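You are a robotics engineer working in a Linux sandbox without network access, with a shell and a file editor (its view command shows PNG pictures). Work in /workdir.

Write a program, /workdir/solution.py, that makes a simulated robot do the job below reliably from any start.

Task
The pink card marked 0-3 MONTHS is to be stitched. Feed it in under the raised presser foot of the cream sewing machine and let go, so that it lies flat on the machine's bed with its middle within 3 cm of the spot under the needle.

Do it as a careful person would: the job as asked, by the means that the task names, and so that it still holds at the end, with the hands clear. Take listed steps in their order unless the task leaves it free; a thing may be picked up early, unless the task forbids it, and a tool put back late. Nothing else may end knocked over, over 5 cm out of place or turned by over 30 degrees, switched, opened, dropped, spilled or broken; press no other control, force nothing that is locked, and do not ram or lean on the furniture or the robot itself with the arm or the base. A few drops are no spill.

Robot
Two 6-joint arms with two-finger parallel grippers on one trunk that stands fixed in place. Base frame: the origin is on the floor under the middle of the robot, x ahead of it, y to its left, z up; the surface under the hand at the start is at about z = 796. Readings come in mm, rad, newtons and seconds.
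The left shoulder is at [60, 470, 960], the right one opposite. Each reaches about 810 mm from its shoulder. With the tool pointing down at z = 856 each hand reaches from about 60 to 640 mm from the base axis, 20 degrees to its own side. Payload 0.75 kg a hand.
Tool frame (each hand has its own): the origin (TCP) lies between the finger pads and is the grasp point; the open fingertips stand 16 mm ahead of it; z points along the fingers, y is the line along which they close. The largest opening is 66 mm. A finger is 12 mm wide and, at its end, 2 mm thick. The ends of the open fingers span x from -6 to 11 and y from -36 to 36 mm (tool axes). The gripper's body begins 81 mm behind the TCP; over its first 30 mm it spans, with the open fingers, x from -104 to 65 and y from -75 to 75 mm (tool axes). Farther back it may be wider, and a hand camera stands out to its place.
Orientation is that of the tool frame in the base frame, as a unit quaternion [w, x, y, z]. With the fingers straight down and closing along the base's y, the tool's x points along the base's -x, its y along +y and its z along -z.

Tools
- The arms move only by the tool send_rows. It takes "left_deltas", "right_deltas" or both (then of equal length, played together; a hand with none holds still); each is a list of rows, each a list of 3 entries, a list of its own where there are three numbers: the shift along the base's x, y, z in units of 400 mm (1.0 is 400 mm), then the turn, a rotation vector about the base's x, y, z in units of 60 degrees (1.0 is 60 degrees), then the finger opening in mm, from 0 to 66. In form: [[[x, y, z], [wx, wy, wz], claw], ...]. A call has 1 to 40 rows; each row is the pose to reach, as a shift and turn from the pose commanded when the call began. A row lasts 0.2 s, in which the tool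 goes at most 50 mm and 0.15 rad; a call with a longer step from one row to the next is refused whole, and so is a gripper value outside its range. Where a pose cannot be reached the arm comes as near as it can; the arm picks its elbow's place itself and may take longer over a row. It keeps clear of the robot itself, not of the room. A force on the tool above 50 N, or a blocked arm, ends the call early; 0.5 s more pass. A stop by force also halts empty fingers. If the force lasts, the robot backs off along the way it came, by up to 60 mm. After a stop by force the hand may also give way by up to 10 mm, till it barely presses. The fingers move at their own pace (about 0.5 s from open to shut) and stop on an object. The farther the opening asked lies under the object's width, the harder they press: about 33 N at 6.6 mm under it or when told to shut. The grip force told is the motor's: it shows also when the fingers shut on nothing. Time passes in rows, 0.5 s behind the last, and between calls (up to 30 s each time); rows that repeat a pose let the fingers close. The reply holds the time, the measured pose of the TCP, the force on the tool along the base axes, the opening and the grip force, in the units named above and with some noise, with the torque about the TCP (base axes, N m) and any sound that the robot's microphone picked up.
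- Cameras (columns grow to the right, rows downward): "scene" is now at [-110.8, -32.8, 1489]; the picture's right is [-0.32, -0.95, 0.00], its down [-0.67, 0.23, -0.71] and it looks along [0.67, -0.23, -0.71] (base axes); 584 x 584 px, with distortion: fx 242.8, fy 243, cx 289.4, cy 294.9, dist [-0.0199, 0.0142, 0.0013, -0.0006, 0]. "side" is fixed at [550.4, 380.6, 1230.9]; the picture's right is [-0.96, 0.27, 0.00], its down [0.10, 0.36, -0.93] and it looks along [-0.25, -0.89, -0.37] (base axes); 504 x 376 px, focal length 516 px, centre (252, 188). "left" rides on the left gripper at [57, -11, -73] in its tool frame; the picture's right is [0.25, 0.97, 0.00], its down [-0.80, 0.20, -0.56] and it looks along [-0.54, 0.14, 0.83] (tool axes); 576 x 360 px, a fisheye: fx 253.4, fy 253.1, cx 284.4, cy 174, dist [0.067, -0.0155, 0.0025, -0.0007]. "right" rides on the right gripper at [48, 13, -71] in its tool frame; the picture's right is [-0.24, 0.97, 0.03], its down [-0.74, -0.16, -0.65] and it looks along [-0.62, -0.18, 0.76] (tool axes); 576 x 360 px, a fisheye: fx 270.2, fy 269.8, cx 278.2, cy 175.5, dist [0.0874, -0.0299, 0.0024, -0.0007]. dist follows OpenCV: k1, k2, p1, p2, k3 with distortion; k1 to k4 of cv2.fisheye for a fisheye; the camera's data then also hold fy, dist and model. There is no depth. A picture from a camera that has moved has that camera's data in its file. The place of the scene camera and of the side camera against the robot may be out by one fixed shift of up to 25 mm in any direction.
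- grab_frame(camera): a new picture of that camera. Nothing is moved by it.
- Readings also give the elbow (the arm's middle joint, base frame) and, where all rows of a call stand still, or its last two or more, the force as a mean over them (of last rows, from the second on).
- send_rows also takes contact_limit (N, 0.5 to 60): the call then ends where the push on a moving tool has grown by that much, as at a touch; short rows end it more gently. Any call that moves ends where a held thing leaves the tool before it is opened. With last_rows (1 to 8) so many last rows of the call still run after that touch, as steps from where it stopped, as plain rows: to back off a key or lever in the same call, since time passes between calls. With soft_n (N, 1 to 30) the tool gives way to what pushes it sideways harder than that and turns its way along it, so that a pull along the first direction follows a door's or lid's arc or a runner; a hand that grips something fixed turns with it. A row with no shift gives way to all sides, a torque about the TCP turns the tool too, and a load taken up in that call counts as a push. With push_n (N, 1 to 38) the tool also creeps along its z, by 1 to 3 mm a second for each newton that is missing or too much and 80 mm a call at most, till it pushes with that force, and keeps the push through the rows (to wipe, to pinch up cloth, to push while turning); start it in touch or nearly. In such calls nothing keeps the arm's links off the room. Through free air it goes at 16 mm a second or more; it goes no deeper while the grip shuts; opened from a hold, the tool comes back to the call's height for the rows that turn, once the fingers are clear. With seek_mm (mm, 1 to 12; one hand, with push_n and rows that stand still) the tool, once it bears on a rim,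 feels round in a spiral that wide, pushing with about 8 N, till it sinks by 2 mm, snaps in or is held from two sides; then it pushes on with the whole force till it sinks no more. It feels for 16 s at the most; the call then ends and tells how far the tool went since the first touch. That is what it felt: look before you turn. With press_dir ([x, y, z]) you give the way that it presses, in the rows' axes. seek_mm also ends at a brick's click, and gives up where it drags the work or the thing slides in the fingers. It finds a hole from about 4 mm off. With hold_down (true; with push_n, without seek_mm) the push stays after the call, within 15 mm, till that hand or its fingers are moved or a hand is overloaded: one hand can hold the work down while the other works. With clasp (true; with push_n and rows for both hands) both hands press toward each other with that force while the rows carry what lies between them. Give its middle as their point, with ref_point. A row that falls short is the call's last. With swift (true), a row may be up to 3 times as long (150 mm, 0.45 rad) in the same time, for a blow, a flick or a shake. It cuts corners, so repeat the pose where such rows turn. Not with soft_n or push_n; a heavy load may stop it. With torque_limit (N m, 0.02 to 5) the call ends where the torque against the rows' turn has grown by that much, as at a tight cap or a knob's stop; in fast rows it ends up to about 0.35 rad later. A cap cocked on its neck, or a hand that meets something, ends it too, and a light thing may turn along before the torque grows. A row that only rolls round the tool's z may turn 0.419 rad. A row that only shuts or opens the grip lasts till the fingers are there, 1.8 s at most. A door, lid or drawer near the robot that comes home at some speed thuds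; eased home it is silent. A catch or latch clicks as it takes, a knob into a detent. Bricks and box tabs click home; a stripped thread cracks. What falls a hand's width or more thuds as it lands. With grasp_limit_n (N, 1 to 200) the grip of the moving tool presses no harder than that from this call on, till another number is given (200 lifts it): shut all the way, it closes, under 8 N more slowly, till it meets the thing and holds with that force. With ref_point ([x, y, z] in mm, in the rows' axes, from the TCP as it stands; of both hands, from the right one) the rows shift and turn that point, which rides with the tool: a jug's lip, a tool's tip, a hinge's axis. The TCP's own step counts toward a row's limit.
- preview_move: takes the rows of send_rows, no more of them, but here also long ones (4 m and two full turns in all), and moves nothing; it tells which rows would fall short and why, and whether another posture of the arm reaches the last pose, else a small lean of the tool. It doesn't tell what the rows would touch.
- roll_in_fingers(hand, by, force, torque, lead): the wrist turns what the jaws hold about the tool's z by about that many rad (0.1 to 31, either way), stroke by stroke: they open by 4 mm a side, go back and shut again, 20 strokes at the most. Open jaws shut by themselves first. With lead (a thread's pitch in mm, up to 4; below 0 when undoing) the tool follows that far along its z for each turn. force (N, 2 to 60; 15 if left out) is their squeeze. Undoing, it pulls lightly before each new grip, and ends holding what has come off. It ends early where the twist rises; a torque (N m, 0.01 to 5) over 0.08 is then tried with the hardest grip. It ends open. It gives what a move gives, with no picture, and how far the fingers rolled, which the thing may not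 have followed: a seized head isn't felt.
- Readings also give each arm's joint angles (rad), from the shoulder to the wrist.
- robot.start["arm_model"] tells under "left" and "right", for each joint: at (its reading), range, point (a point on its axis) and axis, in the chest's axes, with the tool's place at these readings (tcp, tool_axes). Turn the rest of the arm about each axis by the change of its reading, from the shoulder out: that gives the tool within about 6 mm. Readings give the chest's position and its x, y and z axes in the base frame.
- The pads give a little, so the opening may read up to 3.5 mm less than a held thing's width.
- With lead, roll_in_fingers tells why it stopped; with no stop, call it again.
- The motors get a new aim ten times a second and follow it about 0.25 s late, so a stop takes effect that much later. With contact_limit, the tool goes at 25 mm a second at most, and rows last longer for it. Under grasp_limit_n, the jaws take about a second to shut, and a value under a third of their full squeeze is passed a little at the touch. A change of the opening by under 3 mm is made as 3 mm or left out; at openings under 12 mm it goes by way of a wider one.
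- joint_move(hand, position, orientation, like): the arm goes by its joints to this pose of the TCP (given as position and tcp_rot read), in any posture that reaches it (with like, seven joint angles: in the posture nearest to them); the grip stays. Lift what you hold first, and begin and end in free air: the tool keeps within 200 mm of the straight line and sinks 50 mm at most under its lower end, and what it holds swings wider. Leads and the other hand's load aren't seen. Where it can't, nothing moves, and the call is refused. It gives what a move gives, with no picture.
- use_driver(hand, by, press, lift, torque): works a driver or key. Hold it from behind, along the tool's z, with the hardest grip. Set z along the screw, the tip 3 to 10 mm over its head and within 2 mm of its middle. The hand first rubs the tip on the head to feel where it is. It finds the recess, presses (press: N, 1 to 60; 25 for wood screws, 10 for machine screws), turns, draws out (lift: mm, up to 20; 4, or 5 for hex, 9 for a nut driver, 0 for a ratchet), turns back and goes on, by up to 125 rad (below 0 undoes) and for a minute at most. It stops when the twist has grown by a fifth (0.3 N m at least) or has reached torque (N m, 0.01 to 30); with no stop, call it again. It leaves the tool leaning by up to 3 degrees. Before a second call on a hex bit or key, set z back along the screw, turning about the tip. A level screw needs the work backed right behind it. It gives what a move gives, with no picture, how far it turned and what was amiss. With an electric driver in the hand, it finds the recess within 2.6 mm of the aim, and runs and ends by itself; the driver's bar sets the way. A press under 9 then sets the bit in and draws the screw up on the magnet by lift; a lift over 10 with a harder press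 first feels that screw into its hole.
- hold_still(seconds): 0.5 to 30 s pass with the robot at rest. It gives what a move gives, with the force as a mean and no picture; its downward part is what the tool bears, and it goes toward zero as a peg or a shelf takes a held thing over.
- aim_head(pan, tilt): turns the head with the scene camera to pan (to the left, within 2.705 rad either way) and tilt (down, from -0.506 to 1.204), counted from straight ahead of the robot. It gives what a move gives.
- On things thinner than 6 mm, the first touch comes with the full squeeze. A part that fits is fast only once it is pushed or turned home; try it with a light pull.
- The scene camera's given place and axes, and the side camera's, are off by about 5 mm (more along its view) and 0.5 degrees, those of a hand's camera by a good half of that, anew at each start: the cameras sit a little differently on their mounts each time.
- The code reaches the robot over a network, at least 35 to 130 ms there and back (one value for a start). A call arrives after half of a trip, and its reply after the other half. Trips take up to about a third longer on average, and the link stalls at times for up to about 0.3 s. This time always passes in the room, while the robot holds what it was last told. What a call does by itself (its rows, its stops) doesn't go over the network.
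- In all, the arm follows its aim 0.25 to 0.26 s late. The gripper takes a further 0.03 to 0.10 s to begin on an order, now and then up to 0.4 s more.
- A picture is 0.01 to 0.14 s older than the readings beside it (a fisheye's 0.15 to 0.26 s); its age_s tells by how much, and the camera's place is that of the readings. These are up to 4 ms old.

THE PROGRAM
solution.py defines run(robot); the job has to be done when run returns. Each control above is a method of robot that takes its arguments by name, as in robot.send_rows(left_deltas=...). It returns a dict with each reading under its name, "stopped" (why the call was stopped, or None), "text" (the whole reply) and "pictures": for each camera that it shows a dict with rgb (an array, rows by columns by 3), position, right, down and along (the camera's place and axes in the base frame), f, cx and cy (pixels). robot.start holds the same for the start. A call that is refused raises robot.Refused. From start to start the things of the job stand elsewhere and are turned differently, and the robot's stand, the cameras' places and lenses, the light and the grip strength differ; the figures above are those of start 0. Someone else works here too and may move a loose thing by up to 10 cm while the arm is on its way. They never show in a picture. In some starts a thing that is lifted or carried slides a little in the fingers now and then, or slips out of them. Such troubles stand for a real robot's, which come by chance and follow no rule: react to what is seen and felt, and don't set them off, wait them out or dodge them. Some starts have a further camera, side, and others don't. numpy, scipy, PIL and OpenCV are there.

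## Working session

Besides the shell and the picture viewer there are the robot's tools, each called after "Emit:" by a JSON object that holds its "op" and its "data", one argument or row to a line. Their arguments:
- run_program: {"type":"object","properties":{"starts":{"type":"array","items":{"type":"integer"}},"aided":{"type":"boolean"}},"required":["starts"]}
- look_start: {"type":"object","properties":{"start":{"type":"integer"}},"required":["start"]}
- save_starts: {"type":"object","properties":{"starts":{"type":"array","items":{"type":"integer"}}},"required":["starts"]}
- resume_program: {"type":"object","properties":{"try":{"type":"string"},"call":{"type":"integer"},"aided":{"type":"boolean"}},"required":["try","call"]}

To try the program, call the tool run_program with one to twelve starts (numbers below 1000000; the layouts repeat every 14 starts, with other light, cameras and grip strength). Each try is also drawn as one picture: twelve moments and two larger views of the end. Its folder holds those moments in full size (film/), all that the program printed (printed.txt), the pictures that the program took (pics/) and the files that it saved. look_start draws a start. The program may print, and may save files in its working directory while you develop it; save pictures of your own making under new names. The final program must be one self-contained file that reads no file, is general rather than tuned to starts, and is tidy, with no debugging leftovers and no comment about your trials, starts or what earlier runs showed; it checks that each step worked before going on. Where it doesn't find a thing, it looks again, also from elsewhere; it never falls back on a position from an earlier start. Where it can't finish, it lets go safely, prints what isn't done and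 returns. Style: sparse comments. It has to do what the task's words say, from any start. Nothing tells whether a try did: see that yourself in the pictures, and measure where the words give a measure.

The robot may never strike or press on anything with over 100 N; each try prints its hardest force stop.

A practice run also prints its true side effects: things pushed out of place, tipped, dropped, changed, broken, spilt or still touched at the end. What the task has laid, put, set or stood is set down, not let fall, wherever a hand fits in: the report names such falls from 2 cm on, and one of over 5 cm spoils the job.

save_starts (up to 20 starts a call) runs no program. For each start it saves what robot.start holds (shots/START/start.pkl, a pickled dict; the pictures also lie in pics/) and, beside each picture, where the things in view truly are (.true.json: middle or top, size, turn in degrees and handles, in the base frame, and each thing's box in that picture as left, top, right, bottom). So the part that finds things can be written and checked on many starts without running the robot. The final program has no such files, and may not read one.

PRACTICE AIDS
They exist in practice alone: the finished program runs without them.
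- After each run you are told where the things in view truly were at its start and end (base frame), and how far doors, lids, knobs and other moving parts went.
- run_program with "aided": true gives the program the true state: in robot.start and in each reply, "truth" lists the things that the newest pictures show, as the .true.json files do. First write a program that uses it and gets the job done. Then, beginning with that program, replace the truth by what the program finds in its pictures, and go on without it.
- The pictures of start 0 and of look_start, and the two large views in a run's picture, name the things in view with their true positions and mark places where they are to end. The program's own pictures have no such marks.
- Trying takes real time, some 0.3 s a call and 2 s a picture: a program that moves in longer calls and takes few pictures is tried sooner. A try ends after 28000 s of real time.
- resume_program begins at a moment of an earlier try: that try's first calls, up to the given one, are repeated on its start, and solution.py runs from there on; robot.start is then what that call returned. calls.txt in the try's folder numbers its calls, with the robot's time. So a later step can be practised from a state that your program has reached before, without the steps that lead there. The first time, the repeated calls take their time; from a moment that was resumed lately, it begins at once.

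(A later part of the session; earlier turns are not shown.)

Emit:
{"op": "run_program", "data": {
  "starts": [117,200,201,202,203,204,205,206,207,208,209,210],
  "aided": true
}}

```text
start 117: the program ran to its end; ended at 178 s after 106 calls; force stops 0; side effects: none; picture: runs/030_start117/film.png
truly, at the start (base frame, mm): store card middle [493.0, 132.0, 891.0], turned -174.0 degrees; sewing machine bed top [626.0, -104.0, 962.0], turned -84.0 degrees; sewing machine sew button middle [592.0, -160.0, 1120.0], slid to -0.0 (shut 0.0, open 3.0); sewing machine foot lever middle [602.0, -33.0, 1097.0], turned to 0.1 degrees (shut 0.0, open 50.0); sewing machine needle bar middle [622.0, -83.0, 1035.0], slid to 1.0 (shut 0.0, open 28.0); sewing machine presser foot middle [637.0, -82.0, 1009.0], slid to 0.0 (shut 0.0, open 24.0); sewing machine stitch dial middle [579.0, -351.0, 1056.0], turned to 0.0 degrees (shut 0.0, open 120.0); sewing machine middle [648.0, -206.0, 1052.0], turned -84.0 degrees; bobbin middle [611.0, 358.0, 896.0], turned -154.0 degrees
truly, at the end (base frame, mm): store card middle [625.0, -79.0, 964.0], turned 169.0 degrees; sewing machine bed top [626.0, -104.0, 962.0], turned -84.0 degrees; denim patch middle [436.0, 551.0, 891.0], its own corners [[496.0, 620.0, 891.0], [374.0, 608.0, 895.0], [378.0, 486.0, 891.0], [501.0, 497.0, 891.0]], 100% lying open
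truly, parts that move: sewing machine sew button slides from 0 (shut) to 3 (open) mm: -0 at the start, -0 to -0 on the way, -0 at the end; sewing machine foot lever turns from 0 (shut) to 50 (open) degrees: 0.1 at the start, 0.1 to 0.1 on the way, 0.1 at the end; sewing machine needle bar slides from 0 (shut) to 28 (open) mm: 1 at the start, 1 to 1.3 on the way, 1.3 at the end; sewing machine presser foot slides from 0 (shut) to 24 (open) mm: 0 at the start, 0 to 0 on the way, 0 at the end; sewing machine stitch dial turns from 0 (shut) to 120 (open) degrees: 0 at the start, 0 to 0 on the way, 0 at the end; sewing machine power switch slides from 0 (shut) to 15 (open) mm: -0 at the start, -0 to -0 on the way, -0 at the end; fabric shaver power switch slides from 0 (shut) to 15 (open) mm: -0 at the start, -0 to -0 on the way, -0 at the end; belt punch ram slides from 0 (shut) to 39 (open) mm: -0 at the start, -0 to -0 on the way, -0 at the end
slide slide take_and_feed Done: the card lies on the bed, its middle 7 mm from the needle.

start 200: the program ran to its end; ended at 256 s after 143 calls; force stops 0; side effects: none; picture: runs/030_start200/film.png
truly, at the start (base frame, mm): store card middle [458.0, 41.0, 804.0], turned -175.0 degrees; sewing machine bed top [584.0, -266.0, 868.0], turned -85.0 degrees; sewing machine sew button middle [553.0, -315.0, 1009.0], slid to -0.0 (shut 0.0, open 3.0); sewing machine foot lever middle [564.0, -202.0, 988.0], turned to 0.1 degrees (shut 0.0, open 50.0); sewing machine needle bar middle [581.0, -248.0, 932.0], slid to 1.0 (shut 0.0, open 25.0); sewing machine presser foot middle [594.0, -246.0, 909.0], slid to 0.0 (shut 0.0, open 21.0); sewing machine middle [602.0, -357.0, 948.0], turned -85.0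 degrees; sewing machine stitch dial middle [537.0, -486.0, 951.0], turned to 0.0 degrees (shut 0.0, open 120.0); fabric shaver power switch middle [633.0, -24.0, 881.0], slid to -0.0 (shut 0.0, open 13.0); sewing machine hand wheel middle [619.0, -545.0, 1002.0], turned to -0.0 degrees (shut 0.0, open 360.0); bobbin middle [602.0, 120.0, 808.0], turned -156.0 degrees; bobbin middle [611.0, 75.0, 808.0], turned -151.0 degrees; sewing machine power switch middle [529.0, -513.0, 829.0], slid to -0.0 (shut 0.0, open 13.0); denim patch middle [427.0, 322.0, 804.0], its own corners [[482.0, 382.0, 804.0], [372.0, 374.0, 807.0], [374.0, 265.0, 804.0], [484.0, 273.0, 804.0]], 100% lying open; fabric shaver middle [652.0, -7.0, 865.0], turned -49.0 degrees; belt punch lever middle [662.0, 253.0, 1019.0], turned to -0.0 degrees (shut 0.0, open 32.0)
truly, at the end (base frame, mm): store card middle [579.0, -246.0, 869.0], turned 122.0 degrees; sewing machine bed top [585.0, -266.0, 868.0], turned -85.0 degrees; sewing machine stitch dial middle [537.0, -486.0, 951.0], turned to 0.0 degrees (shut 0.0, open 120.0)
truly, parts that move: sewing machine sew button slides from 0 (shut) to 3 (open) mm: -0 at the start, -0 to -0 on the way, -0 at the end; sewing machine foot lever turns from 0 (shut) to 50 (open) degrees: 0.1 at the start, 0.1 to 0.1 on the way, 0.1 at the end; sewing machine needle bar slides from 0 (shut) to 25 (open) mm: 1 at the start, 1 to 1.3 on the way, 1.3 at the end; sewing machine presser foot slides from 0 (shut) to 21 (open) mm: 0 at the start, 0 to 0 on the way, 0 at the end; sewing machine stitch dial turns from 0 (shut) to 120 (open) degrees: 0 at the start, 0 to 0 on the way, 0 at the end; fabric shaver power switch slides from 0 (shut) to 13 (open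) mm: -0 at the start, -0 to -0 on the way, -0 at the end; sewing machine hand wheel turns from 0 (shut) to 360 (open) degrees: -0 at the start, -0 to -0 on the way, 0 at the end; sewing machine power switch slides from 0 (shut) to 13 (open) mm: -0 at the start, -0 to -0 on the way, -0 at the end
slide Setback: the card did not follow the finger. slide Setback: the card did not follow the finger. slide Setback: the card did not follow the finger. slide take_and_feed Done: the card lies on the bed, its middle 2 mm from the needle.

start 201: the program ran to its end; ended at 180 s after 109 calls; force stops 0; side effects: none; picture: runs/030_start201/film.png
truly, at the start (base frame, mm): store card middle [493.0, 132.0, 891.0], turned -174.0 degrees; sewing machine bed top [626.0, -104.0, 962.0], turned -84.0 degrees; sewing machine sew button middle [592.0, -160.0, 1120.0], slid to -0.0 (shut 0.0, open 3.0); sewing machine foot lever middle [602.0, -33.0, 1097.0], turned to 0.1 degrees (shut 0.0, open 50.0); sewing machine needle bar middle [622.0, -83.0, 1035.0], slid to 1.0 (shut 0.0, open 28.0); sewing machine presser foot middle [637.0, -82.0, 1009.0], slid to 0.0 (shut 0.0, open 24.0); sewing machine stitch dial middle [579.0, -351.0, 1056.0], turned to 0.0 degrees (shut 0.0, open 120.0); sewing machine middle [648.0, -206.0, 1052.0], turned -84.0 degrees; bobbin middle [611.0, 358.0, 896.0], turned -154.0 degrees
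truly, at the end (base frame, mm): store card middle [617.0, -79.0, 964.0], turned 180.0 degrees; sewing machine bed top [626.0, -104.0, 962.0], turned -84.0 degrees; denim patch middle [436.0, 551.0, 891.0], its own corners [[496.0, 620.0, 891.0], [374.0, 608.0, 895.0], [378.0, 486.0, 891.0], [501.0, 497.0, 891.0]], 100% lying open
truly, parts that move: sewing machine sew button slides from 0 (shut) to 3 (open) mm: -0 at the start, -0 to -0 on the way, -0 at the end; sewing machine foot lever turns from 0 (shut) to 50 (open) degrees: 0.1 at the start, 0.1 to 0.1 on the way, 0.1 at the end; sewing machine needle bar slides from 0 (shut) to 28 (open) mm: 1 at the start, 1 to 1.3 on the way, 1.3 at the end; sewing machine presser foot slides from 0 (shut) to 24 (open) mm: 0 at the start, 0 to 0 on the way, 0 at the end; sewing machine stitch dial turns from 0 (shut) to 120 (open) degrees: 0 at the start, 0 to 0 on the way, 0 at the end; fabric shaver power switch slides from 0 (shut) to 15 (open) mm: -0 at the start, -0 to -0 on the way, -0 at the end; sewing machine power switch slides from 0 (shut) to 15 (open) mm: -0 at the start, -0 to -0 on the way, -0 at the end; belt punch ram slides from 0 (shut) to 39 (open) mm: -0 at the start, -0 to -0 on the way, -0 at the end
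slide slide take_and_feed Done: the card lies on the bed, its middle 5 mm from the needle.

start 202: the program ran to its end; ended at 124 s after 79 calls; force stops 0; side effects: none; picture: runs/030_start202/film.png
truly, at the start (base frame, mm): store card middle [375.0, -5.0, 920.0], turned -179.0 degrees; sewing machine bed top [497.0, -168.0, 994.0], turned -89.0 degrees; sewing machine sew button middle [456.0, -222.0, 1158.0], slid to -0.0 (shut 0.0, open 3.0); sewing machine foot lever middle [479.0, -92.0, 1134.0], turned to 0.1 degrees (shut 0.0, open 50.0); sewing machine needle bar middle [495.0, -146.0, 1069.0], slid to 1.0 (shut 0.0, open 29.0); sewing machine presser foot middle [510.0, -146.0, 1042.0], slid to 0.0 (shut 0.0, open 25.0); sewing machine middle [510.0, -275.0, 1087.0], turned -89.0 degrees; sewing machine stitch dial middle [425.0, -419.0, 1091.0], turned to 0.0 degrees (shut 0.0, open 120.0); fabric shaver power switch middle [584.0, 155.0, 1010.0], slid to -0.0 (shut 0.0, open 15.0); sewing machine power switch middle [413.0, -450.0, 949.0], slid to -0.0 (shut 0.0, open 15.0); fabric shaver middle [611.0, 144.0, 991.0], turned -112.0 degrees; bobbin middle [565.0, 263.0, 925.0], turned 167.0 degrees
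truly, at the end (base frame, mm): store card middle [491.0, -144.0, 995.0], turned 150.0 degrees; sewing machine bed top [497.0, -168.0, 994.0], turned -89.0 degrees; sewing machine stitch dial middle [425.0, -419.0, 1091.0], turned to 0.0 degrees (shut 0.0, open 120.0); sewing machine hand wheel middle [514.0, -494.0, 1150.0], turned to 0.0 degrees (shut 0.0, open 360.0); denim patch middle [362.0, 528.0, 920.0], its own corners [[430.0, 593.0, 919.0], [303.0, 592.0, 924.0], [296.0, 465.0, 919.0], [424.0, 466.0, 919.0]], 100% lying open; blue bib middle [359.0, 744.0, 919.0], its own corners [[431.0, 825.0, 919.0], [293.0, 825.0, 919.0], [288.0, 666.0, 919.0], [426.0, 666.0, 920.0]], 100% lying open; sewing machine power switch middle [413.0, -450.0, 949.0], slid to -0.0 (shut 0.0, open 15.0); snap press lever middle [650.0, -672.0, 1170.0], turned to -0.0 degrees (shut 0.0, open 32.0)
truly, parts that move: sewing machine sew button slides from 0 (shut) to 3 (open) mm: -0 at the start, -0 to -0 on the way, -0 at the end; sewing machine foot lever turns from 0 (shut) to 50 (open) degrees: 0.1 at the start, 0.1 to 0.1 on the way, 0.1 at the end; sewing machine needle bar slides from 0 (shut) to 29 (open) mm: 1 at the start, 1 to 1.2 on the way, 1.2 at the end; sewing machine presser foot slides from 0 (shut) to 25 (open) mm: 0 at the start, 0 to 0 on the way, 0 at the end; sewing machine stitch dial turns from 0 (shut) to 120 (open) degrees: 0 at the start, 0 to 0 on the way, 0 at the end; fabric shaver power switch slides from 0 (shut) to 15 (open) mm: -0 at the start, -0 to -0 on the way, -0 at the end; sewing machine power switch slides from 0 (shut) to 15 (open) mm: -0 at the start, -0 to -0 on the way, -0 at the end; snap press lever turns from 0 (shut) to 32 (open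) degrees: -0 at the start, -0 to -0 on the way, -0 at the end
slide take_and_feed Done: the card lies on the bed, its middle 3 mm from the needle.

start 203: the program ran to its end; ended at 240 s after 152 calls; force stops 0; side effects: none; picture: runs/030_start203/film.png
truly, at the start (base frame, mm): store card middle [524.0, -55.0, 910.0], turned -178.0 degrees; sewing machine bed top [584.0, -335.0, 983.0], turned -88.0 degrees; sewing machine sew button middle [545.0, -389.0, 1144.0], slid to -0.0 (shut 0.0, open 3.0); blue bib middle [427.0, 560.0, 909.0], its own corners [[497.0, 641.0, 909.0], [361.0, 638.0, 909.0], [359.0, 482.0, 909.0], [495.0, 484.0, 910.0]], 100% lying open; sewing machine foot lever middle [564.0, -260.0, 1121.0], turned to 0.1 degrees (shut 0.0, open 50.0); denim patch middle [435.0, 347.0, 910.0], its own corners [[501.0, 413.0, 909.0], [375.0, 409.0, 914.0], [371.0, 284.0, 909.0], [497.0, 287.0, 909.0]], 100% lying open; sewing machine needle bar middle [581.0, -313.0, 1057.0], slid to 1.0 (shut 0.0, open 29.0); sewing machine presser foot middle [596.0, -313.0, 1030.0], slid to 0.0 (shut 0.0, open 24.0); yarn winder crank middle [602.0, 606.0, 972.0], turned to -0.0 degrees (shut 0.0, open 360.0); sewing machine middle [599.0, -440.0, 1075.0], turned -88.0 degrees; sewing machine stitch dial middle [518.0, -584.0, 1078.0], turned to 0.0 degrees (shut 0.0, open 120.0); belt punch lever middle [700.0, 255.0, 1156.0], turned to -0.0 degrees (shut 0.0, open 32.0); yarn winder cone middle [703.0, 639.0, 1005.0], turned to -0.0 degrees (shut 0.0, open 360.0); bag strap middle [711.0, 442.0, 910.0], turned -178.0 degrees; bag strap middle [713.0, 394.0, 910.0], turned -178.0 degrees; sewing machine power switch middle [507.0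, -614.0, 938.0], slid to -0.0 (shut 0.0, open 15.0)
truly, at the end (base frame, mm): store card middle [578.0, -301.0, 984.0], turned 156.0 degrees; sewing machine bed top [584.0, -335.0, 983.0], turned -88.0 degrees; sewing machine stitch dial middle [518.0, -584.0, 1078.0], turned to 0.0 degrees (shut 0.0, open 120.0); blue bib middle [427.0, 560.0, 909.0], its own corners [[497.0, 641.0, 909.0], [361.0, 638.0, 909.0], [359.0, 482.0, 909.0], [495.0, 484.0, 910.0]], 100% lying open; sewing machine power switch middle [507.0, -614.0, 938.0], slid to -0.0 (shut 0.0, open 15.0); sewing machine sew button middle [545.0, -389.0, 1144.0], slid to -0.0 (shut 0.0, open 3.0); sewing machine middle [599.0, -440.0, 1075.0], turned -88.0 degrees; yarn winder crank middle [602.0, 606.0, 972.0], turned to -0.0 degrees (shut 0.0, open 360.0)
truly, parts that move: sewing machine sew button slides from 0 (shut) to 3 (open) mm: -0 at the start, -0 to -0 on the way, -0 at the end; sewing machine foot lever turns from 0 (shut) to 50 (open) degrees: 0.1 at the start, 0.1 to 0.1 on the way, 0.1 at the end; sewing machine needle bar slides from 0 (shut) to 29 (open) mm: 1 at the start, 1 to 1.6 on the way, 1.4 at the end; sewing machine presser foot slides from 0 (shut) to 24 (open) mm: 0 at the start, 0 to 0 on the way, 0 at the end; yarn winder crank turns from 0 (shut) to 360 (open) degrees: -0 at the start, -0 to -0 on the way, -0 at the end; sewing machine stitch dial turns from 0 (shut) to 120 (open) degrees: 0 at the start, 0 to 0 on the way, 0 at the end; belt punch lever turns from 0 (shut) to 32 (open) degrees: -0 at the start, -0 to -0 on the way, -0 at the end; yarn winder cone turns from 0 (shut) to 360 (open) degrees: -0 at the start, -0 to -0 on the way, -0 at the end
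slide take_and_feed slide Setback: the card did not follow the finger. slide slide Setback: the card did not follow the finger. Done: the card lies on the bed, its middle 12 mm from the needle.

start 204: the program ran to its end; ended at 160 s after 101 calls; force stops 0; side effects: none; picture: runs/030_start204/film.png
truly, at the start (base frame, mm): store card middle [348.0, -34.0, 801.0], turned -179.0 degrees; sewing machine bed top [520.0, -257.0, 865.0], turned -89.0 degrees; sewing machine stitch dial middle [456.0, -473.0, 949.0], turned to 0.0 degrees (shut 0.0, open 120.0); sewing machine sew button middle [484.0, -304.0, 1006.0], slid to -0.0 (shut 0.0, open 3.0); sewing machine hand wheel middle [533.0, -538.0, 1000.0], turned to -0.0 degrees (shut 0.0, open 360.0); sewing machine middle [530.0, -349.0, 945.0], turned -89.0 degrees; sewing machine power switch middle [446.0, -499.0, 826.0], slid to -0.0 (shut 0.0, open 13.0); sewing machine foot lever middle [504.0, -191.0, 986.0], turned to 0.1 degrees (shut 0.0, open 50.0); sewing machine needle bar middle [518.0, -238.0, 929.0], slid to 1.0 (shut 0.0, open 25.0); sewing machine presser foot middle [531.0, -238.0, 906.0], slid to 0.0 (shut 0.0, open 21.0); snap press lever middle [648.0, -692.0, 1016.0], turned to -0.0 degrees (shut 0.0, open 32.0); bobbin middle [543.0, 140.0, 805.0], turned 174.0 degrees; sewing machine cord middle [681.0, -441.0, 815.0]; fabric shaver power switch middle [647.0, 18.0, 879.0], slid to -0.0 (shut 0.0, open 13.0); snap press ram middle [676.0, -691.0, 931.0], slid to -0.0 (shut 0.0, open 35.0); bobbin middle [620.0, 75.0, 805.0], turned 153.0 degrees
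truly, at the end (base frame, mm): store card middle [517.0, -238.0, 866.0], turned 121.0 degrees; sewing machine bed top [520.0, -257.0, 865.0], turned -89.0 degrees; sewing machine hand wheel middle [533.0, -538.0, 1000.0], turned to -0.0 degrees (shut 0.0, open 360.0); sewing machine stitch dial middle [456.0, -473.0, 949.0], turned to 0.0 degrees (shut 0.0, open 120.0)
truly, parts that move: sewing machine stitch dial turns from 0 (shut) to 120 (open) degrees: 0 at the start, 0 to 0 on the way, 0 at the end; sewing machine sew button slides from 0 (shut) to 3 (open) mm: -0 at the start, -0 to -0 on the way, -0 at the end; sewing machine hand wheel turns from 0 (shut) to 360 (open) degrees: -0 at the start, -0 to -0 on the way, -0 at the end; sewing machine power switch slides from 0 (shut) to 13 (open) mm: -0 at the start, -0 to -0 on the way, -0 at the end; sewing machine foot lever turns from 0 (shut) to 50 (open) degrees: 0.1 at the start, 0.1 to 0.1 on the way, 0.1 at the end; sewing machine needle bar slides from 0 (shut) to 25 (open) mm: 1 at the start, 1 to 1.3 on the way, 1.3 at the end; sewing machine presser foot slides from 0 (shut) to 21 (open) mm: 0 at the start, 0 to 0 on the way, 0 at the end; snap press lever turns from 0 (shut) to 32 (open) degrees: -0 at the start, -0 to -0 on the way, -0 at the end
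slide slide take_and_feed Done: the card lies on the bed, its middle 0 mm from the needle.

start 205: the program ran to its end; ended at 269 s after 163 calls; force stops 0; side effects: none; picture: runs/030_start205/film.png
truly, at the start (base frame, mm): store card middle [581.0, -269.0, 835.0], turned -180.0 degrees; sewing machine bed top [619.0, -474.0, 901.0], turned -90.0 degrees; sewing machine sew button middle [582.0, -522.0, 1047.0], slid to -0.0 (shut 0.0, open 3.0); sewing machine foot lever middle [603.0, -406.0, 1026.0], turned to 0.1 degrees (shut 0.0, open 50.0); denim patch middle [510.0, 145.0, 835.0], its own corners [[571.0, 202.0, 835.0], [458.0, 204.0, 839.0], [450.0, 91.0, 835.0], [564.0, 89.0, 835.0]], 100% lying open; sewing machine stitch dial middle [551.0, -696.0, 987.0], turned to 0.0 degrees (shut 0.0, open 120.0); sewing machine presser foot middle [630.0, -455.0, 944.0], slid to 0.0 (shut 0.0, open 22.0); sewing machine middle [629.0, -570.0, 984.0], turned -90.0 degrees; fabric shaver power switch middle [662.0, -198.0, 915.0], slid to -0.0 (shut 0.0, open 13.0)
truly, at the end (base frame, mm): store card middle [603.0, -445.0, 902.0], turned 135.0 degrees; sewing machine bed top [619.0, -474.0, 901.0], turned -90.0 degrees; thermostat dial middle [301.0, 796.0, 1247.0], turned to 120.0 degrees (shut 0.0, open 240.0); sewing machine stitch dial middle [551.0, -696.0, 987.0], turned to 0.0 degrees (shut 0.0, open 120.0); hook rail second hook middle [577.0, 768.0, 1051.0], turned to 42.0 degrees (shut 0.0, open 42.0); sewing machine sew button middle [582.0, -522.0, 1047.0], slid to -0.0 (shut 0.0, open 3.0)
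truly, parts that move: sewing machine sew button slides from 0 (shut) to 3 (open) mm: -0 at the start, -0 to -0 on the way, -0 at the end; sewing machine foot lever turns from 0 (shut) to 50 (open) degrees: 0.1 at the start, 0.1 to 0.1 on the way, 0.1 at the end; sewing machine stitch dial turns from 0 (shut) to 120 (open) degrees: 0 at the start, 0 to 0 on the way, 0 at the end; sewing machine presser foot slides from 0 (shut) to 22 (open) mm: 0 at the start, 0 to 0 on the way, 0 at the end; fabric shaver power switch slides from 0 (shut) to 13 (open) mm: -0 at the start, -0 to -0 on the way, -0 at the end; thermostat dial turns from 0 (shut) to 240 (open) degrees: 120 at the start, 120 to 120 on the way, 120 at the end; hook rail second hook turns from 0 (shut) to 42 (open) degrees: 42 at the start, 42 to 42 on the way, 42 at the end; sewing machine power switch slides from 0 (shut) to 13 (open) mm: -0 at the start, -0 to -0 on the way, -0 at the end
Setback: the left arm did not get to its posture. slide take_and_feed slide Setback: the card did not follow the finger. slide Setback: the card did not follow the finger. slide Setback: the card did not follow the finger. slide Setback: the card did not follow the finger. Done: the card lies on the bed, its middle 16 mm from the needle.

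start 206: the program ran to its end; ended at 178 s after 103 calls; force stops 0; side effects: none; picture: runs/030_start206/film.png
truly, at the start (base frame, mm): store card middle [438.0, -43.0, 933.0], turned 179.0 degrees; sewing machine bed top [500.0, -272.0, 1007.0], turned -91.0 degrees; sewing machine sew button middle [457.0, -325.0, 1171.0], slid to -0.0 (shut 0.0, open 3.0); sewing machine foot lever middle [485.0, -196.0, 1147.0], turned to 0.1 degrees (shut 0.0, open 50.0); sewing machine needle bar middle [499.0, -251.0, 1082.0], slid to 1.0 (shut 0.0, open 29.0); sewing machine presser foot middle [514.0, -251.0, 1055.0], slid to 0.0 (shut 0.0, open 25.0); denim patch middle [394.0, 426.0, 933.0], its own corners [[465.0, 488.0, 933.0], [338.0, 492.0, 938.0], [326.0, 366.0, 933.0], [453.0, 361.0, 933.0]], 100% lying open; sewing machine middle [509.0, -380.0, 1100.0], turned -91.0 degrees; blue bib middle [400.0, 641.0, 933.0], its own corners [[475.0, 718.0, 933.0], [338.0, 724.0, 933.0], [326.0, 566.0, 933.0], [463.0, 560.0, 934.0]], 100% lying open; sewing machine stitch dial middle [418.0, -520.0, 1104.0], turned to 0.0 degrees (shut 0.0, open 120.0); belt punch lever middle [656.0, 316.0, 1183.0], turned to -0.0 degrees (shut 0.0, open 32.0); yarn winder crank middle [580.0, 676.0, 997.0], turned to -0.0 degrees (shut 0.0, open 360.0); sewing machine power switch middle [405.0, -550.0, 962.0], slid to -0.0 (shut 0.0, open 15.0); belt punch ram middle [688.0, 315.0, 1091.0], slid to -0.0 (shut 0.0, open 41.0); fabric shaver power switch middle [585.0, 39.0, 1024.0], slid to -0.0 (shut 0.0, open 15.0)
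truly, at the end (base frame, mm): store card middle [497.0, -249.0, 1009.0], turned 150.0 degrees; sewing machine bed top [500.0, -272.0, 1007.0], turned -91.0 degrees; sewing machine stitch dial middle [418.0, -520.0, 1104.0], turned to 0.0 degrees (shut 0.0, open 120.0); sewing machine hand wheel middle [504.0, -598.0, 1163.0], turned to 0.0 degrees (shut 0.0, open 360.0); sewing machine power switch middle [405.0, -550.0, 962.0], slid to -0.0 (shut 0.0, open 15.0); blue bib middle [400.0, 641.0, 933.0], its own corners [[475.0, 718.0, 933.0], [338.0, 724.0, 933.0], [326.0, 566.0, 933.0], [463.0, 560.0, 934.0]], 100% lying open; sewing machine sew button middle [457.0, -325.0, 1171.0], slid to -0.0 (shut 0.0, open 3.0); sewing machine middle [509.0, -380.0, 1100.0], turned -91.0 degrees; denim patch middle [394.0, 426.0, 933.0], its own corners [[465.0, 488.0, 933.0], [338.0, 492.0, 938.0], [326.0, 366.0, 933.0], [453.0, 361.0, 933.0]], 100% lying open; yarn winder crank middle [580.0, 676.0, 997.0], turned to -0.0 degrees (shut 0.0, open 360.0); snap press lever middle [631.0, -781.0, 1183.0], turned to -0.0 degrees (shut 0.0, open 32.0)
truly, parts that move: sewing machine sew button slides from 0 (shut) to 3 (open) mm: -0 at the start, -0 to -0 on the way, -0 at the end; sewing machine foot lever turns from 0 (shut) to 50 (open) degrees: 0.1 at the start, 0.1 to 0.1 on the way, 0.1 at the end; sewing machine needle bar slides from 0 (shut) to 29 (open) mm: 1 at the start, 1 to 1.2 on the way, 1.2 at the end; sewing machine presser foot slides from 0 (shut) to 25 (open) mm: 0 at the start, 0 to 0 on the way, 0 at the end; sewing machine stitch dial turns from 0 (shut) to 120 (open) degrees: 0 at the start, 0 to 0 on the way, 0 at the end; belt punch lever turns from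 0 (shut) to 32 (open) degrees: -0 at the start, -0 to -0 on the way, -0 at the end; yarn winder crank turns from 0 (shut) to 360 (open) degrees: -0 at the start, -0 to -0 on the way, -0 at the end; sewing machine power switch slides from 0 (shut) to 15 (open) mm: -0 at the start, -0 to -0 on the way, -0 at the end
slide slide take_and_feed Done: the card lies on the bed, its middle 1 mm from the needle.

start 207: the program ran to its end; ended at 275 s after 166 calls; force stops 0; side effects: none; picture: runs/030_start207/film.png
truly, at the start (base frame, mm): store card middle [568.0, -347.0, 925.0], turned -174.0 degrees; sewing machine bed top [632.0, -616.0, 999.0], turned -84.0 degrees; sewing machine foot lever middle [608.0, -542.0, 1138.0], turned to 0.1 degrees (shut 0.0, open 50.0); blue bib middle [422.0, 276.0, 925.0], its own corners [[487.0, 362.0, 925.0], [351.0, 352.0, 925.0], [358.0, 194.0, 925.0], [495.0, 204.0, 926.0]], 100% lying open; hook rail second hook middle [449.0, 764.0, 1167.0], turned to 42.0 degrees (shut 0.0, open 42.0); hook rail first hook middle [375.0, 793.0, 1183.0], turned to 0.0 degrees (shut 0.0, open 42.0); sewing machine needle bar middle [628.0, -594.0, 1074.0], slid to 1.0 (shut 0.0, open 29.0); yarn winder crank middle [596.0, 333.0, 988.0], turned to -0.0 degrees (shut 0.0, open 360.0); sewing machine sew button middle [596.0, -673.0, 1162.0], slid to -0.0 (shut 0.0, open 3.0); sewing machine presser foot middle [643.0, -593.0, 1047.0], slid to 0.0 (shut 0.0, open 25.0); hook rail third hook middle [516.0, 807.0, 1183.0], turned to 0.0 degrees (shut 0.0, open 42.0); fabric shaver power switch middle [669.0, -266.0, 1015.0], slid to -0.0 (shut 0.0, open 15.0); yarn winder cone middle [695.0, 372.0, 1022.0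], turned to -0.0 degrees (shut 0.0, open 360.0); fabric shaver middle [692.0, -284.0, 996.0], turned -127.0 degrees
truly, at the end (base frame, mm): store card middle [622.0, -578.0, 1000.0], turned 128.0 degrees; sewing machine bed top [632.0, -616.0, 999.0], turned -84.0 degrees; hook rail first hook middle [375.0, 793.0, 1183.0], turned to 0.0 degrees (shut 0.0, open 42.0); hook rail second hook middle [449.0, 764.0, 1167.0], turned to 42.0 degrees (shut 0.0, open 42.0); hook rail third hook middle [516.0, 807.0, 1183.0], turned to 0.0 degrees (shut 0.0, open 42.0); sewing machine sew button middle [596.0, -673.0, 1162.0], slid to -0.0 (shut 0.0, open 3.0); sewing machine foot lever middle [608.0, -542.0, 1138.0], turned to 0.1 degrees (shut 0.0, open 50.0); sewing machine stitch dial middle [581.0, -871.0, 1095.0], turned to 0.0 degrees (shut 0.0, open 120.0)
truly, parts that move: sewing machine foot lever turns from 0 (shut) to 50 (open) degrees: 0.1 at the start, 0.1 to 0.1 on the way, 0.1 at the end; hook rail second hook turns from 0 (shut) to 42 (open) degrees: 42 at the start, 42 to 42 on the way, 42 at the end; hook rail first hook turns from 0 (shut) to 42 (open) degrees: 0 at the start, 0 to 0 on the way, 0 at the end; sewing machine needle bar slides from 0 (shut) to 29 (open) mm: 1 at the start, 1 to 1.6 on the way, 1.6 at the end; yarn winder crank turns from 0 (shut) to 360 (open) degrees: -0 at the start, -0 to -0 on the way, -0 at the end; sewing machine sew button slides from 0 (shut) to 3 (open) mm: -0 at the start, -0 to -0 on the way, -0 at the end; sewing machine presser foot slides from 0 (shut) to 25 (open) mm: 0 at the start, 0 to 0 on the way, 0 at the end; hook rail third hook turns from 0 (shut) to 42 (open) degrees: 0 at the start, 0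 to 0 on the way, 0 at the end
slide slide slide take_and_feed slide Setback: the card did not follow the finger. slide Done: the card lies on the bed, its middle 17 mm from the needle.

start 208: the program ran to its end; ended at 312 s after 201 calls; force stops 0; side effects: none; picture: runs/030_start208/film.png
truly, at the start (base frame, mm): store card middle [354.0, -24.0, 833.0], turned -178.0 degrees; sewing machine bed top [538.0, -216.0, 898.0], turned -88.0 degrees; sewing machine sew button middle [503.0, -265.0, 1044.0], slid to -0.0 (shut 0.0, open 3.0); sewing machine foot lever middle [520.0, -149.0, 1023.0], turned to 0.1 degrees (shut 0.0, open 50.0); sewing machine stitch dial middle [479.0, -441.0, 985.0], turned to 0.0 degrees (shut 0.0, open 120.0); sewing machine needle bar middle [536.0, -197.0, 965.0], slid to 1.0 (shut 0.0, open 26.0); sewing machine middle [552.0, -311.0, 981.0], turned -88.0 degrees; sewing machine presser foot middle [549.0, -196.0, 941.0], slid to 0.0 (shut 0.0, open 22.0); bobbin middle [571.0, 151.0, 837.0], turned 139.0 degrees; sewing machine power switch middle [469.0, -468.0, 858.0], slid to -0.0 (shut 0.0, open 13.0); fabric shaver power switch middle [652.0, 67.0, 913.0], slid to -0.0 (shut 0.0, open 13.0); bobbin middle [626.0, 126.0, 837.0], turned -127.0 degrees; denim patch middle [406.0, 399.0, 833.0], its own corners [[465.0, 458.0, 832.0], [351.0, 455.0, 836.0], [348.0, 342.0, 832.0], [461.0, 345.0, 832.0]], 100% lying open; fabric shaver middle [675.0, 54.0, 896.0], turned -118.0 degrees; belt punch lever middle [644.0, 316.0, 1055.0], turned to -0.0 degrees (shut 0.0, open 32.0)
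truly, at the end (base frame, mm): store card middle [521.0, -178.0, 900.0], turned 124.0 degrees; sewing machine bed top [538.0, -216.0, 898.0], turned -88.0 degrees; sewing machine stitch dial middle [479.0, -441.0, 985.0], turned to 0.0 degrees (shut 0.0, open 120.0); sewing machine hand wheel middle [559.0, -506.0, 1037.0], turned to 0.0 degrees (shut 0.0, open 360.0); blue bib middle [398.0, 591.0, 832.0], its own corners [[462.0, 664.0, 832.0], [339.0, 662.0, 832.0], [337.0, 521.0, 832.0], [460.0, 523.0, 833.0]], 100% lying open
truly, parts that move: sewing machine sew button slides from 0 (shut) to 3 (open) mm: -0 at the start, -0 to -0 on the way, -0 at the end; sewing machine foot lever turns from 0 (shut) to 50 (open) degrees: 0.1 at the start, 0.1 to 0.1 on the way, 0.1 at the end; sewing machine stitch dial turns from 0 (shut) to 120 (open) degrees: 0 at the start, 0 to 0 on the way, 0 at the end; sewing machine needle bar slides from 0 (shut) to 26 (open) mm: 1 at the start, 1 to 1.4 on the way, 1.4 at the end; sewing machine presser foot slides from 0 (shut) to 22 (open) mm: 0 at the start, 0 to 0 on the way, 0 at the end; sewing machine power switch slides from 0 (shut) to 13 (open) mm: -0 at the start, -0 to -0 on the way, -0 at the end; fabric shaver power switch slides from 0 (shut) to 13 (open) mm: -0 at the start, -0 to -0 on the way, -0 at the end; belt punch lever turns from 0 (shut) to 32 (open) degrees: -0 at the start, -0 to -0 on the way, -0 at the end
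slide take_and_feed slide Setback: the card did not follow the finger. slide slide Setback: the card did not follow the finger. slide Setback: the card did not follow the finger. slide Done: the card lies on the bed, its middle 23 mm from the needle.

start 209: the program ran to its end; ended at 143 s after 79 calls; force stops 0; side effects: none; picture: runs/030_start209/film.png
truly, at the start (base frame, mm): store card middle [657.0, -218.0, 812.0], turned 180.0 degrees; sewing machine bed top [719.0, -468.0, 877.0], turned -90.0 degrees; denim patch middle [615.0, 145.0, 812.0], its own corners [[676.0, 201.0, 812.0], [564.0, 203.0, 815.0], [556.0, 92.0, 812.0], [668.0, 90.0, 812.0]], 100% lying open; sewing machine foot lever middle [704.0, -401.0, 1000.0], turned to 0.1 degrees (shut 0.0, open 50.0); sewing machine sew button middle [682.0, -515.0, 1021.0], slid to -0.0 (shut 0.0, open 3.0)
truly, at the end (base frame, mm): store card middle [712.0, -441.0, 878.0], turned 148.0 degrees; sewing machine bed top [719.0, -468.0, 877.0], turned -90.0 degrees
truly, parts that move: sewing machine foot lever turns from 0 (shut) to 50 (open) degrees: 0.1 at the start, 0.1 to 0.1 on the way, 0.1 at the end; sewing machine sew button slides from 0 (shut) to 3 (open) mm: -0 at the start, -0 to -0 on the way, -0 at the end; sewing machine needle bar slides from 0 (shut) to 26 (open) mm: 1 at the start, 1 to 1.3 on the way, 1.3 at the end; sewing machine presser foot slides from 0 (shut) to 22 (open) mm: 0 at the start, 0 to 0 on the way, 0 at the end; fabric shaver power switch slides from 0 (shut) to 13 (open) mm: -0 at the start, -0 to -0 on the way, -0 at the end; sewing machine stitch dial turns from 0 (shut) to 120 (open) degrees: 0 at the start, 0 to 0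 on the way, 0 at the end; belt punch lever turns from 0 (shut) to 32 (open) degrees: -0 at the start, -0 to -0 on the way, -0 at the end; belt punch ram slides from 0 (shut) to 36 (open) mm: -0 at the start, -0 to -0 on the way, -0 at the end
slide take_and_feed Done: the card lies on the bed, its middle 7 mm from the needle.

start 210: the program ran to its end; ended at 128 s after 78 calls; force stops 0; side effects: none; picture: runs/030_start210/film.png
truly, at the start (base frame, mm): store card middle [335.0, -176.0, 797.0], turned 177.0 degrees; sewing machine bed top [499.0, -446.0, 861.0], turned -93.0 degrees; sewing machine foot lever middle [488.0, -380.0, 982.0], turned to 0.1 degrees (shut 0.0, open 50.0); sewing machine presser foot middle [512.0, -428.0, 903.0], slid to 0.0 (shut 0.0, open 21.0); blue bib middle [432.0, 346.0, 797.0], its own corners [[500.0, 411.0, 797.0], [381.0, 420.0, 797.0], [367.0, 283.0, 797.0], [486.0, 275.0, 798.0]], 100% lying open; yarn winder crank middle [589.0, 373.0, 852.0], turned to -0.0 degrees (shut 0.0, open 360.0); hook rail second hook middle [518.0, 761.0, 1007.0], turned to 42.0 degrees (shut 0.0, open 42.0); hook rail first hook middle [458.0, 795.0, 1021.0], turned to 0.0 degrees (shut 0.0, open 42.0); sewing machine middle [504.0, -539.0, 942.0], turned -93.0 degrees; yarn winder cone middle [679.0, 393.0, 881.0], turned to -0.0 degrees (shut 0.0, open 360.0); fabric shaver power switch middle [571.0, -175.0, 875.0], slid to -0.0 (shut 0.0, open 13.0); hook rail third hook middle [581.0, 789.0, 1021.0], turned to 0.0 degrees (shut 0.0, open 42.0); sewing machine stitch dial middle [423.0, -658.0, 945.0], turned to 0.0 degrees (shut 0.0, open 120.0); fabric shaver middle [594.0, -186.0, 859.0], turned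 -117.0 degrees; hook rail middle hook middle [642.0, 786.0, 1021.0], turned to 0.0 degrees (shut 0.0, open 42.0); denim patch middle [423.0, 160.0, 797.0], its own corners [[486.0, 212.0, 797.0], [376.0, 219.0, 801.0], [363.0, 110.0, 797.0], [473.0, 103.0, 797.0]], 100% lying open
truly, at the end (base frame, mm): store card middle [493.0, -411.0, 862.0], turned 56.0 degrees; sewing machine bed top [499.0, -446.0, 861.0], turned -93.0 degrees; sewing machine stitch dial middle [423.0, -658.0, 945.0], turned to 0.0 degrees (shut 0.0, open 120.0); hook rail first hook middle [458.0, 795.0, 1021.0], turned to 0.0 degrees (shut 0.0, open 42.0); sewing machine sew button middle [461.0, -491.0, 1003.0], slid to -0.0 (shut 0.0, open 3.0); sewing machine hand wheel middle [495.0, -728.0, 996.0], turned to -0.0 degrees (shut 0.0, open 360.0); hook rail second hook middle [518.0, 761.0, 1007.0], turned to 42.0 degrees (shut 0.0, open 42.0); sewing machine middle [504.0, -539.0, 942.0], turned -93.0 degrees; sewing machine foot lever middle [488.0, -380.0, 982.0], turned to 0.1 degrees (shut 0.0, open 50.0); hook rail third hook middle [581.0, 789.0, 1021.0], turned to 0.0 degrees (shut 0.0, open 42.0)
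truly, parts that move: sewing machine foot lever turns from 0 (shut) to 50 (open) degrees: 0.1 at the start, 0.1 to 0.1 on the way, 0.1 at the end; sewing machine presser foot slides from 0 (shut) to 21 (open) mm: 0 at the start, 0 to 0 on the way, 0 at the end; yarn winder crank turns from 0 (shut) to 360 (open) degrees: -0 at the start, -0 to -0 on the way, -0 at the end; hook rail second hook turns from 0 (shut) to 42 (open) degrees: 42 at the start, 42 to 42 on the way, 42 at the end; hook rail first hook turns from 0 (shut) to 42 (open) degrees: 0 at the start, 0 to 0 on the way, 0 at the end; yarn winder cone turns from 0 (shut) to 360 (open) degrees: -0 at the start, -0 to -0 on the way, -0 at the end; fabric shaver power switch slides from 0 (shut) to 13 (open) mm: -0 at the start, -0 to -0 on the way, -0 at the end; hook rail third hook turns from 0 (shut) to 42 (open) degrees: 0 at the start, 0 to 0 on the way, 0 at the end
slide take_and_feed Done: the card lies on the bed, its middle 16 mm from the needle.
```

```bash
cd /workdir/dev; ls; wc -l p*.py tail.py; cat mk.sh; ls ../runs | tail -15
```

```text
b1.py
b2.py
bak1
bak2
bak3
bak4
base.py
calib.pkl
calib.py
calib2.py
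calib3.py
cam.py
col.py
core.py
e1.py
e2.py
e3.py
e4.py
ed.py
faults.py
feeds.py
mk.sh
mont.py
ov.py
ov2.py
p1_view.py
p2_find.py
p3_arm.py
p4_plan.py
p5_job.py
pnp.py
replay.py
res.py
slides.py
t_depth.py
t_fedz.py
t_fp.py
t_gauge.py
t_hand.py
t_held.py
t_jump.py
t_lag.py
t_lean.py
t_mach.py
t_map.py
t_moved.py
t_plan.py
t_plate.py
t_plate2.py
t_posts.py
t_s2.py
t_s3.py
t_scene.py
t_sim.py
t_stress.py
t_teal.py
t_things.py
t_tint.py
tail.py
  143 p1_view.py
  310 p2_find.py
  298 p3_arm.py
  331 p4_plan.py
  346 p5_job.py
   27 pnp.py
  114 tail.py
 1569 total
#!/bin/sh
cd /workdir/dev
cat p1_view.py p2_find.py p3_arm.py p4_plan.py p5_job.py > core.py
if [ "$1" = final ]; then cp core.py ../solution.py; else cat core.py tail.py | sed "s/FILM_CAMS/\"$1\".split()/" > ../solution.py; fi
python -c "import sys; sys.path.insert(0,'/workdir'); import solution" && wc -l ../solution.py
029_start102
029_start117
029_start120
030_start117
030_start200
030_start201
030_start202
030_start203
030_start204
030_start205
030_start206
030_start207
030_start208
030_start209
030_start210
```

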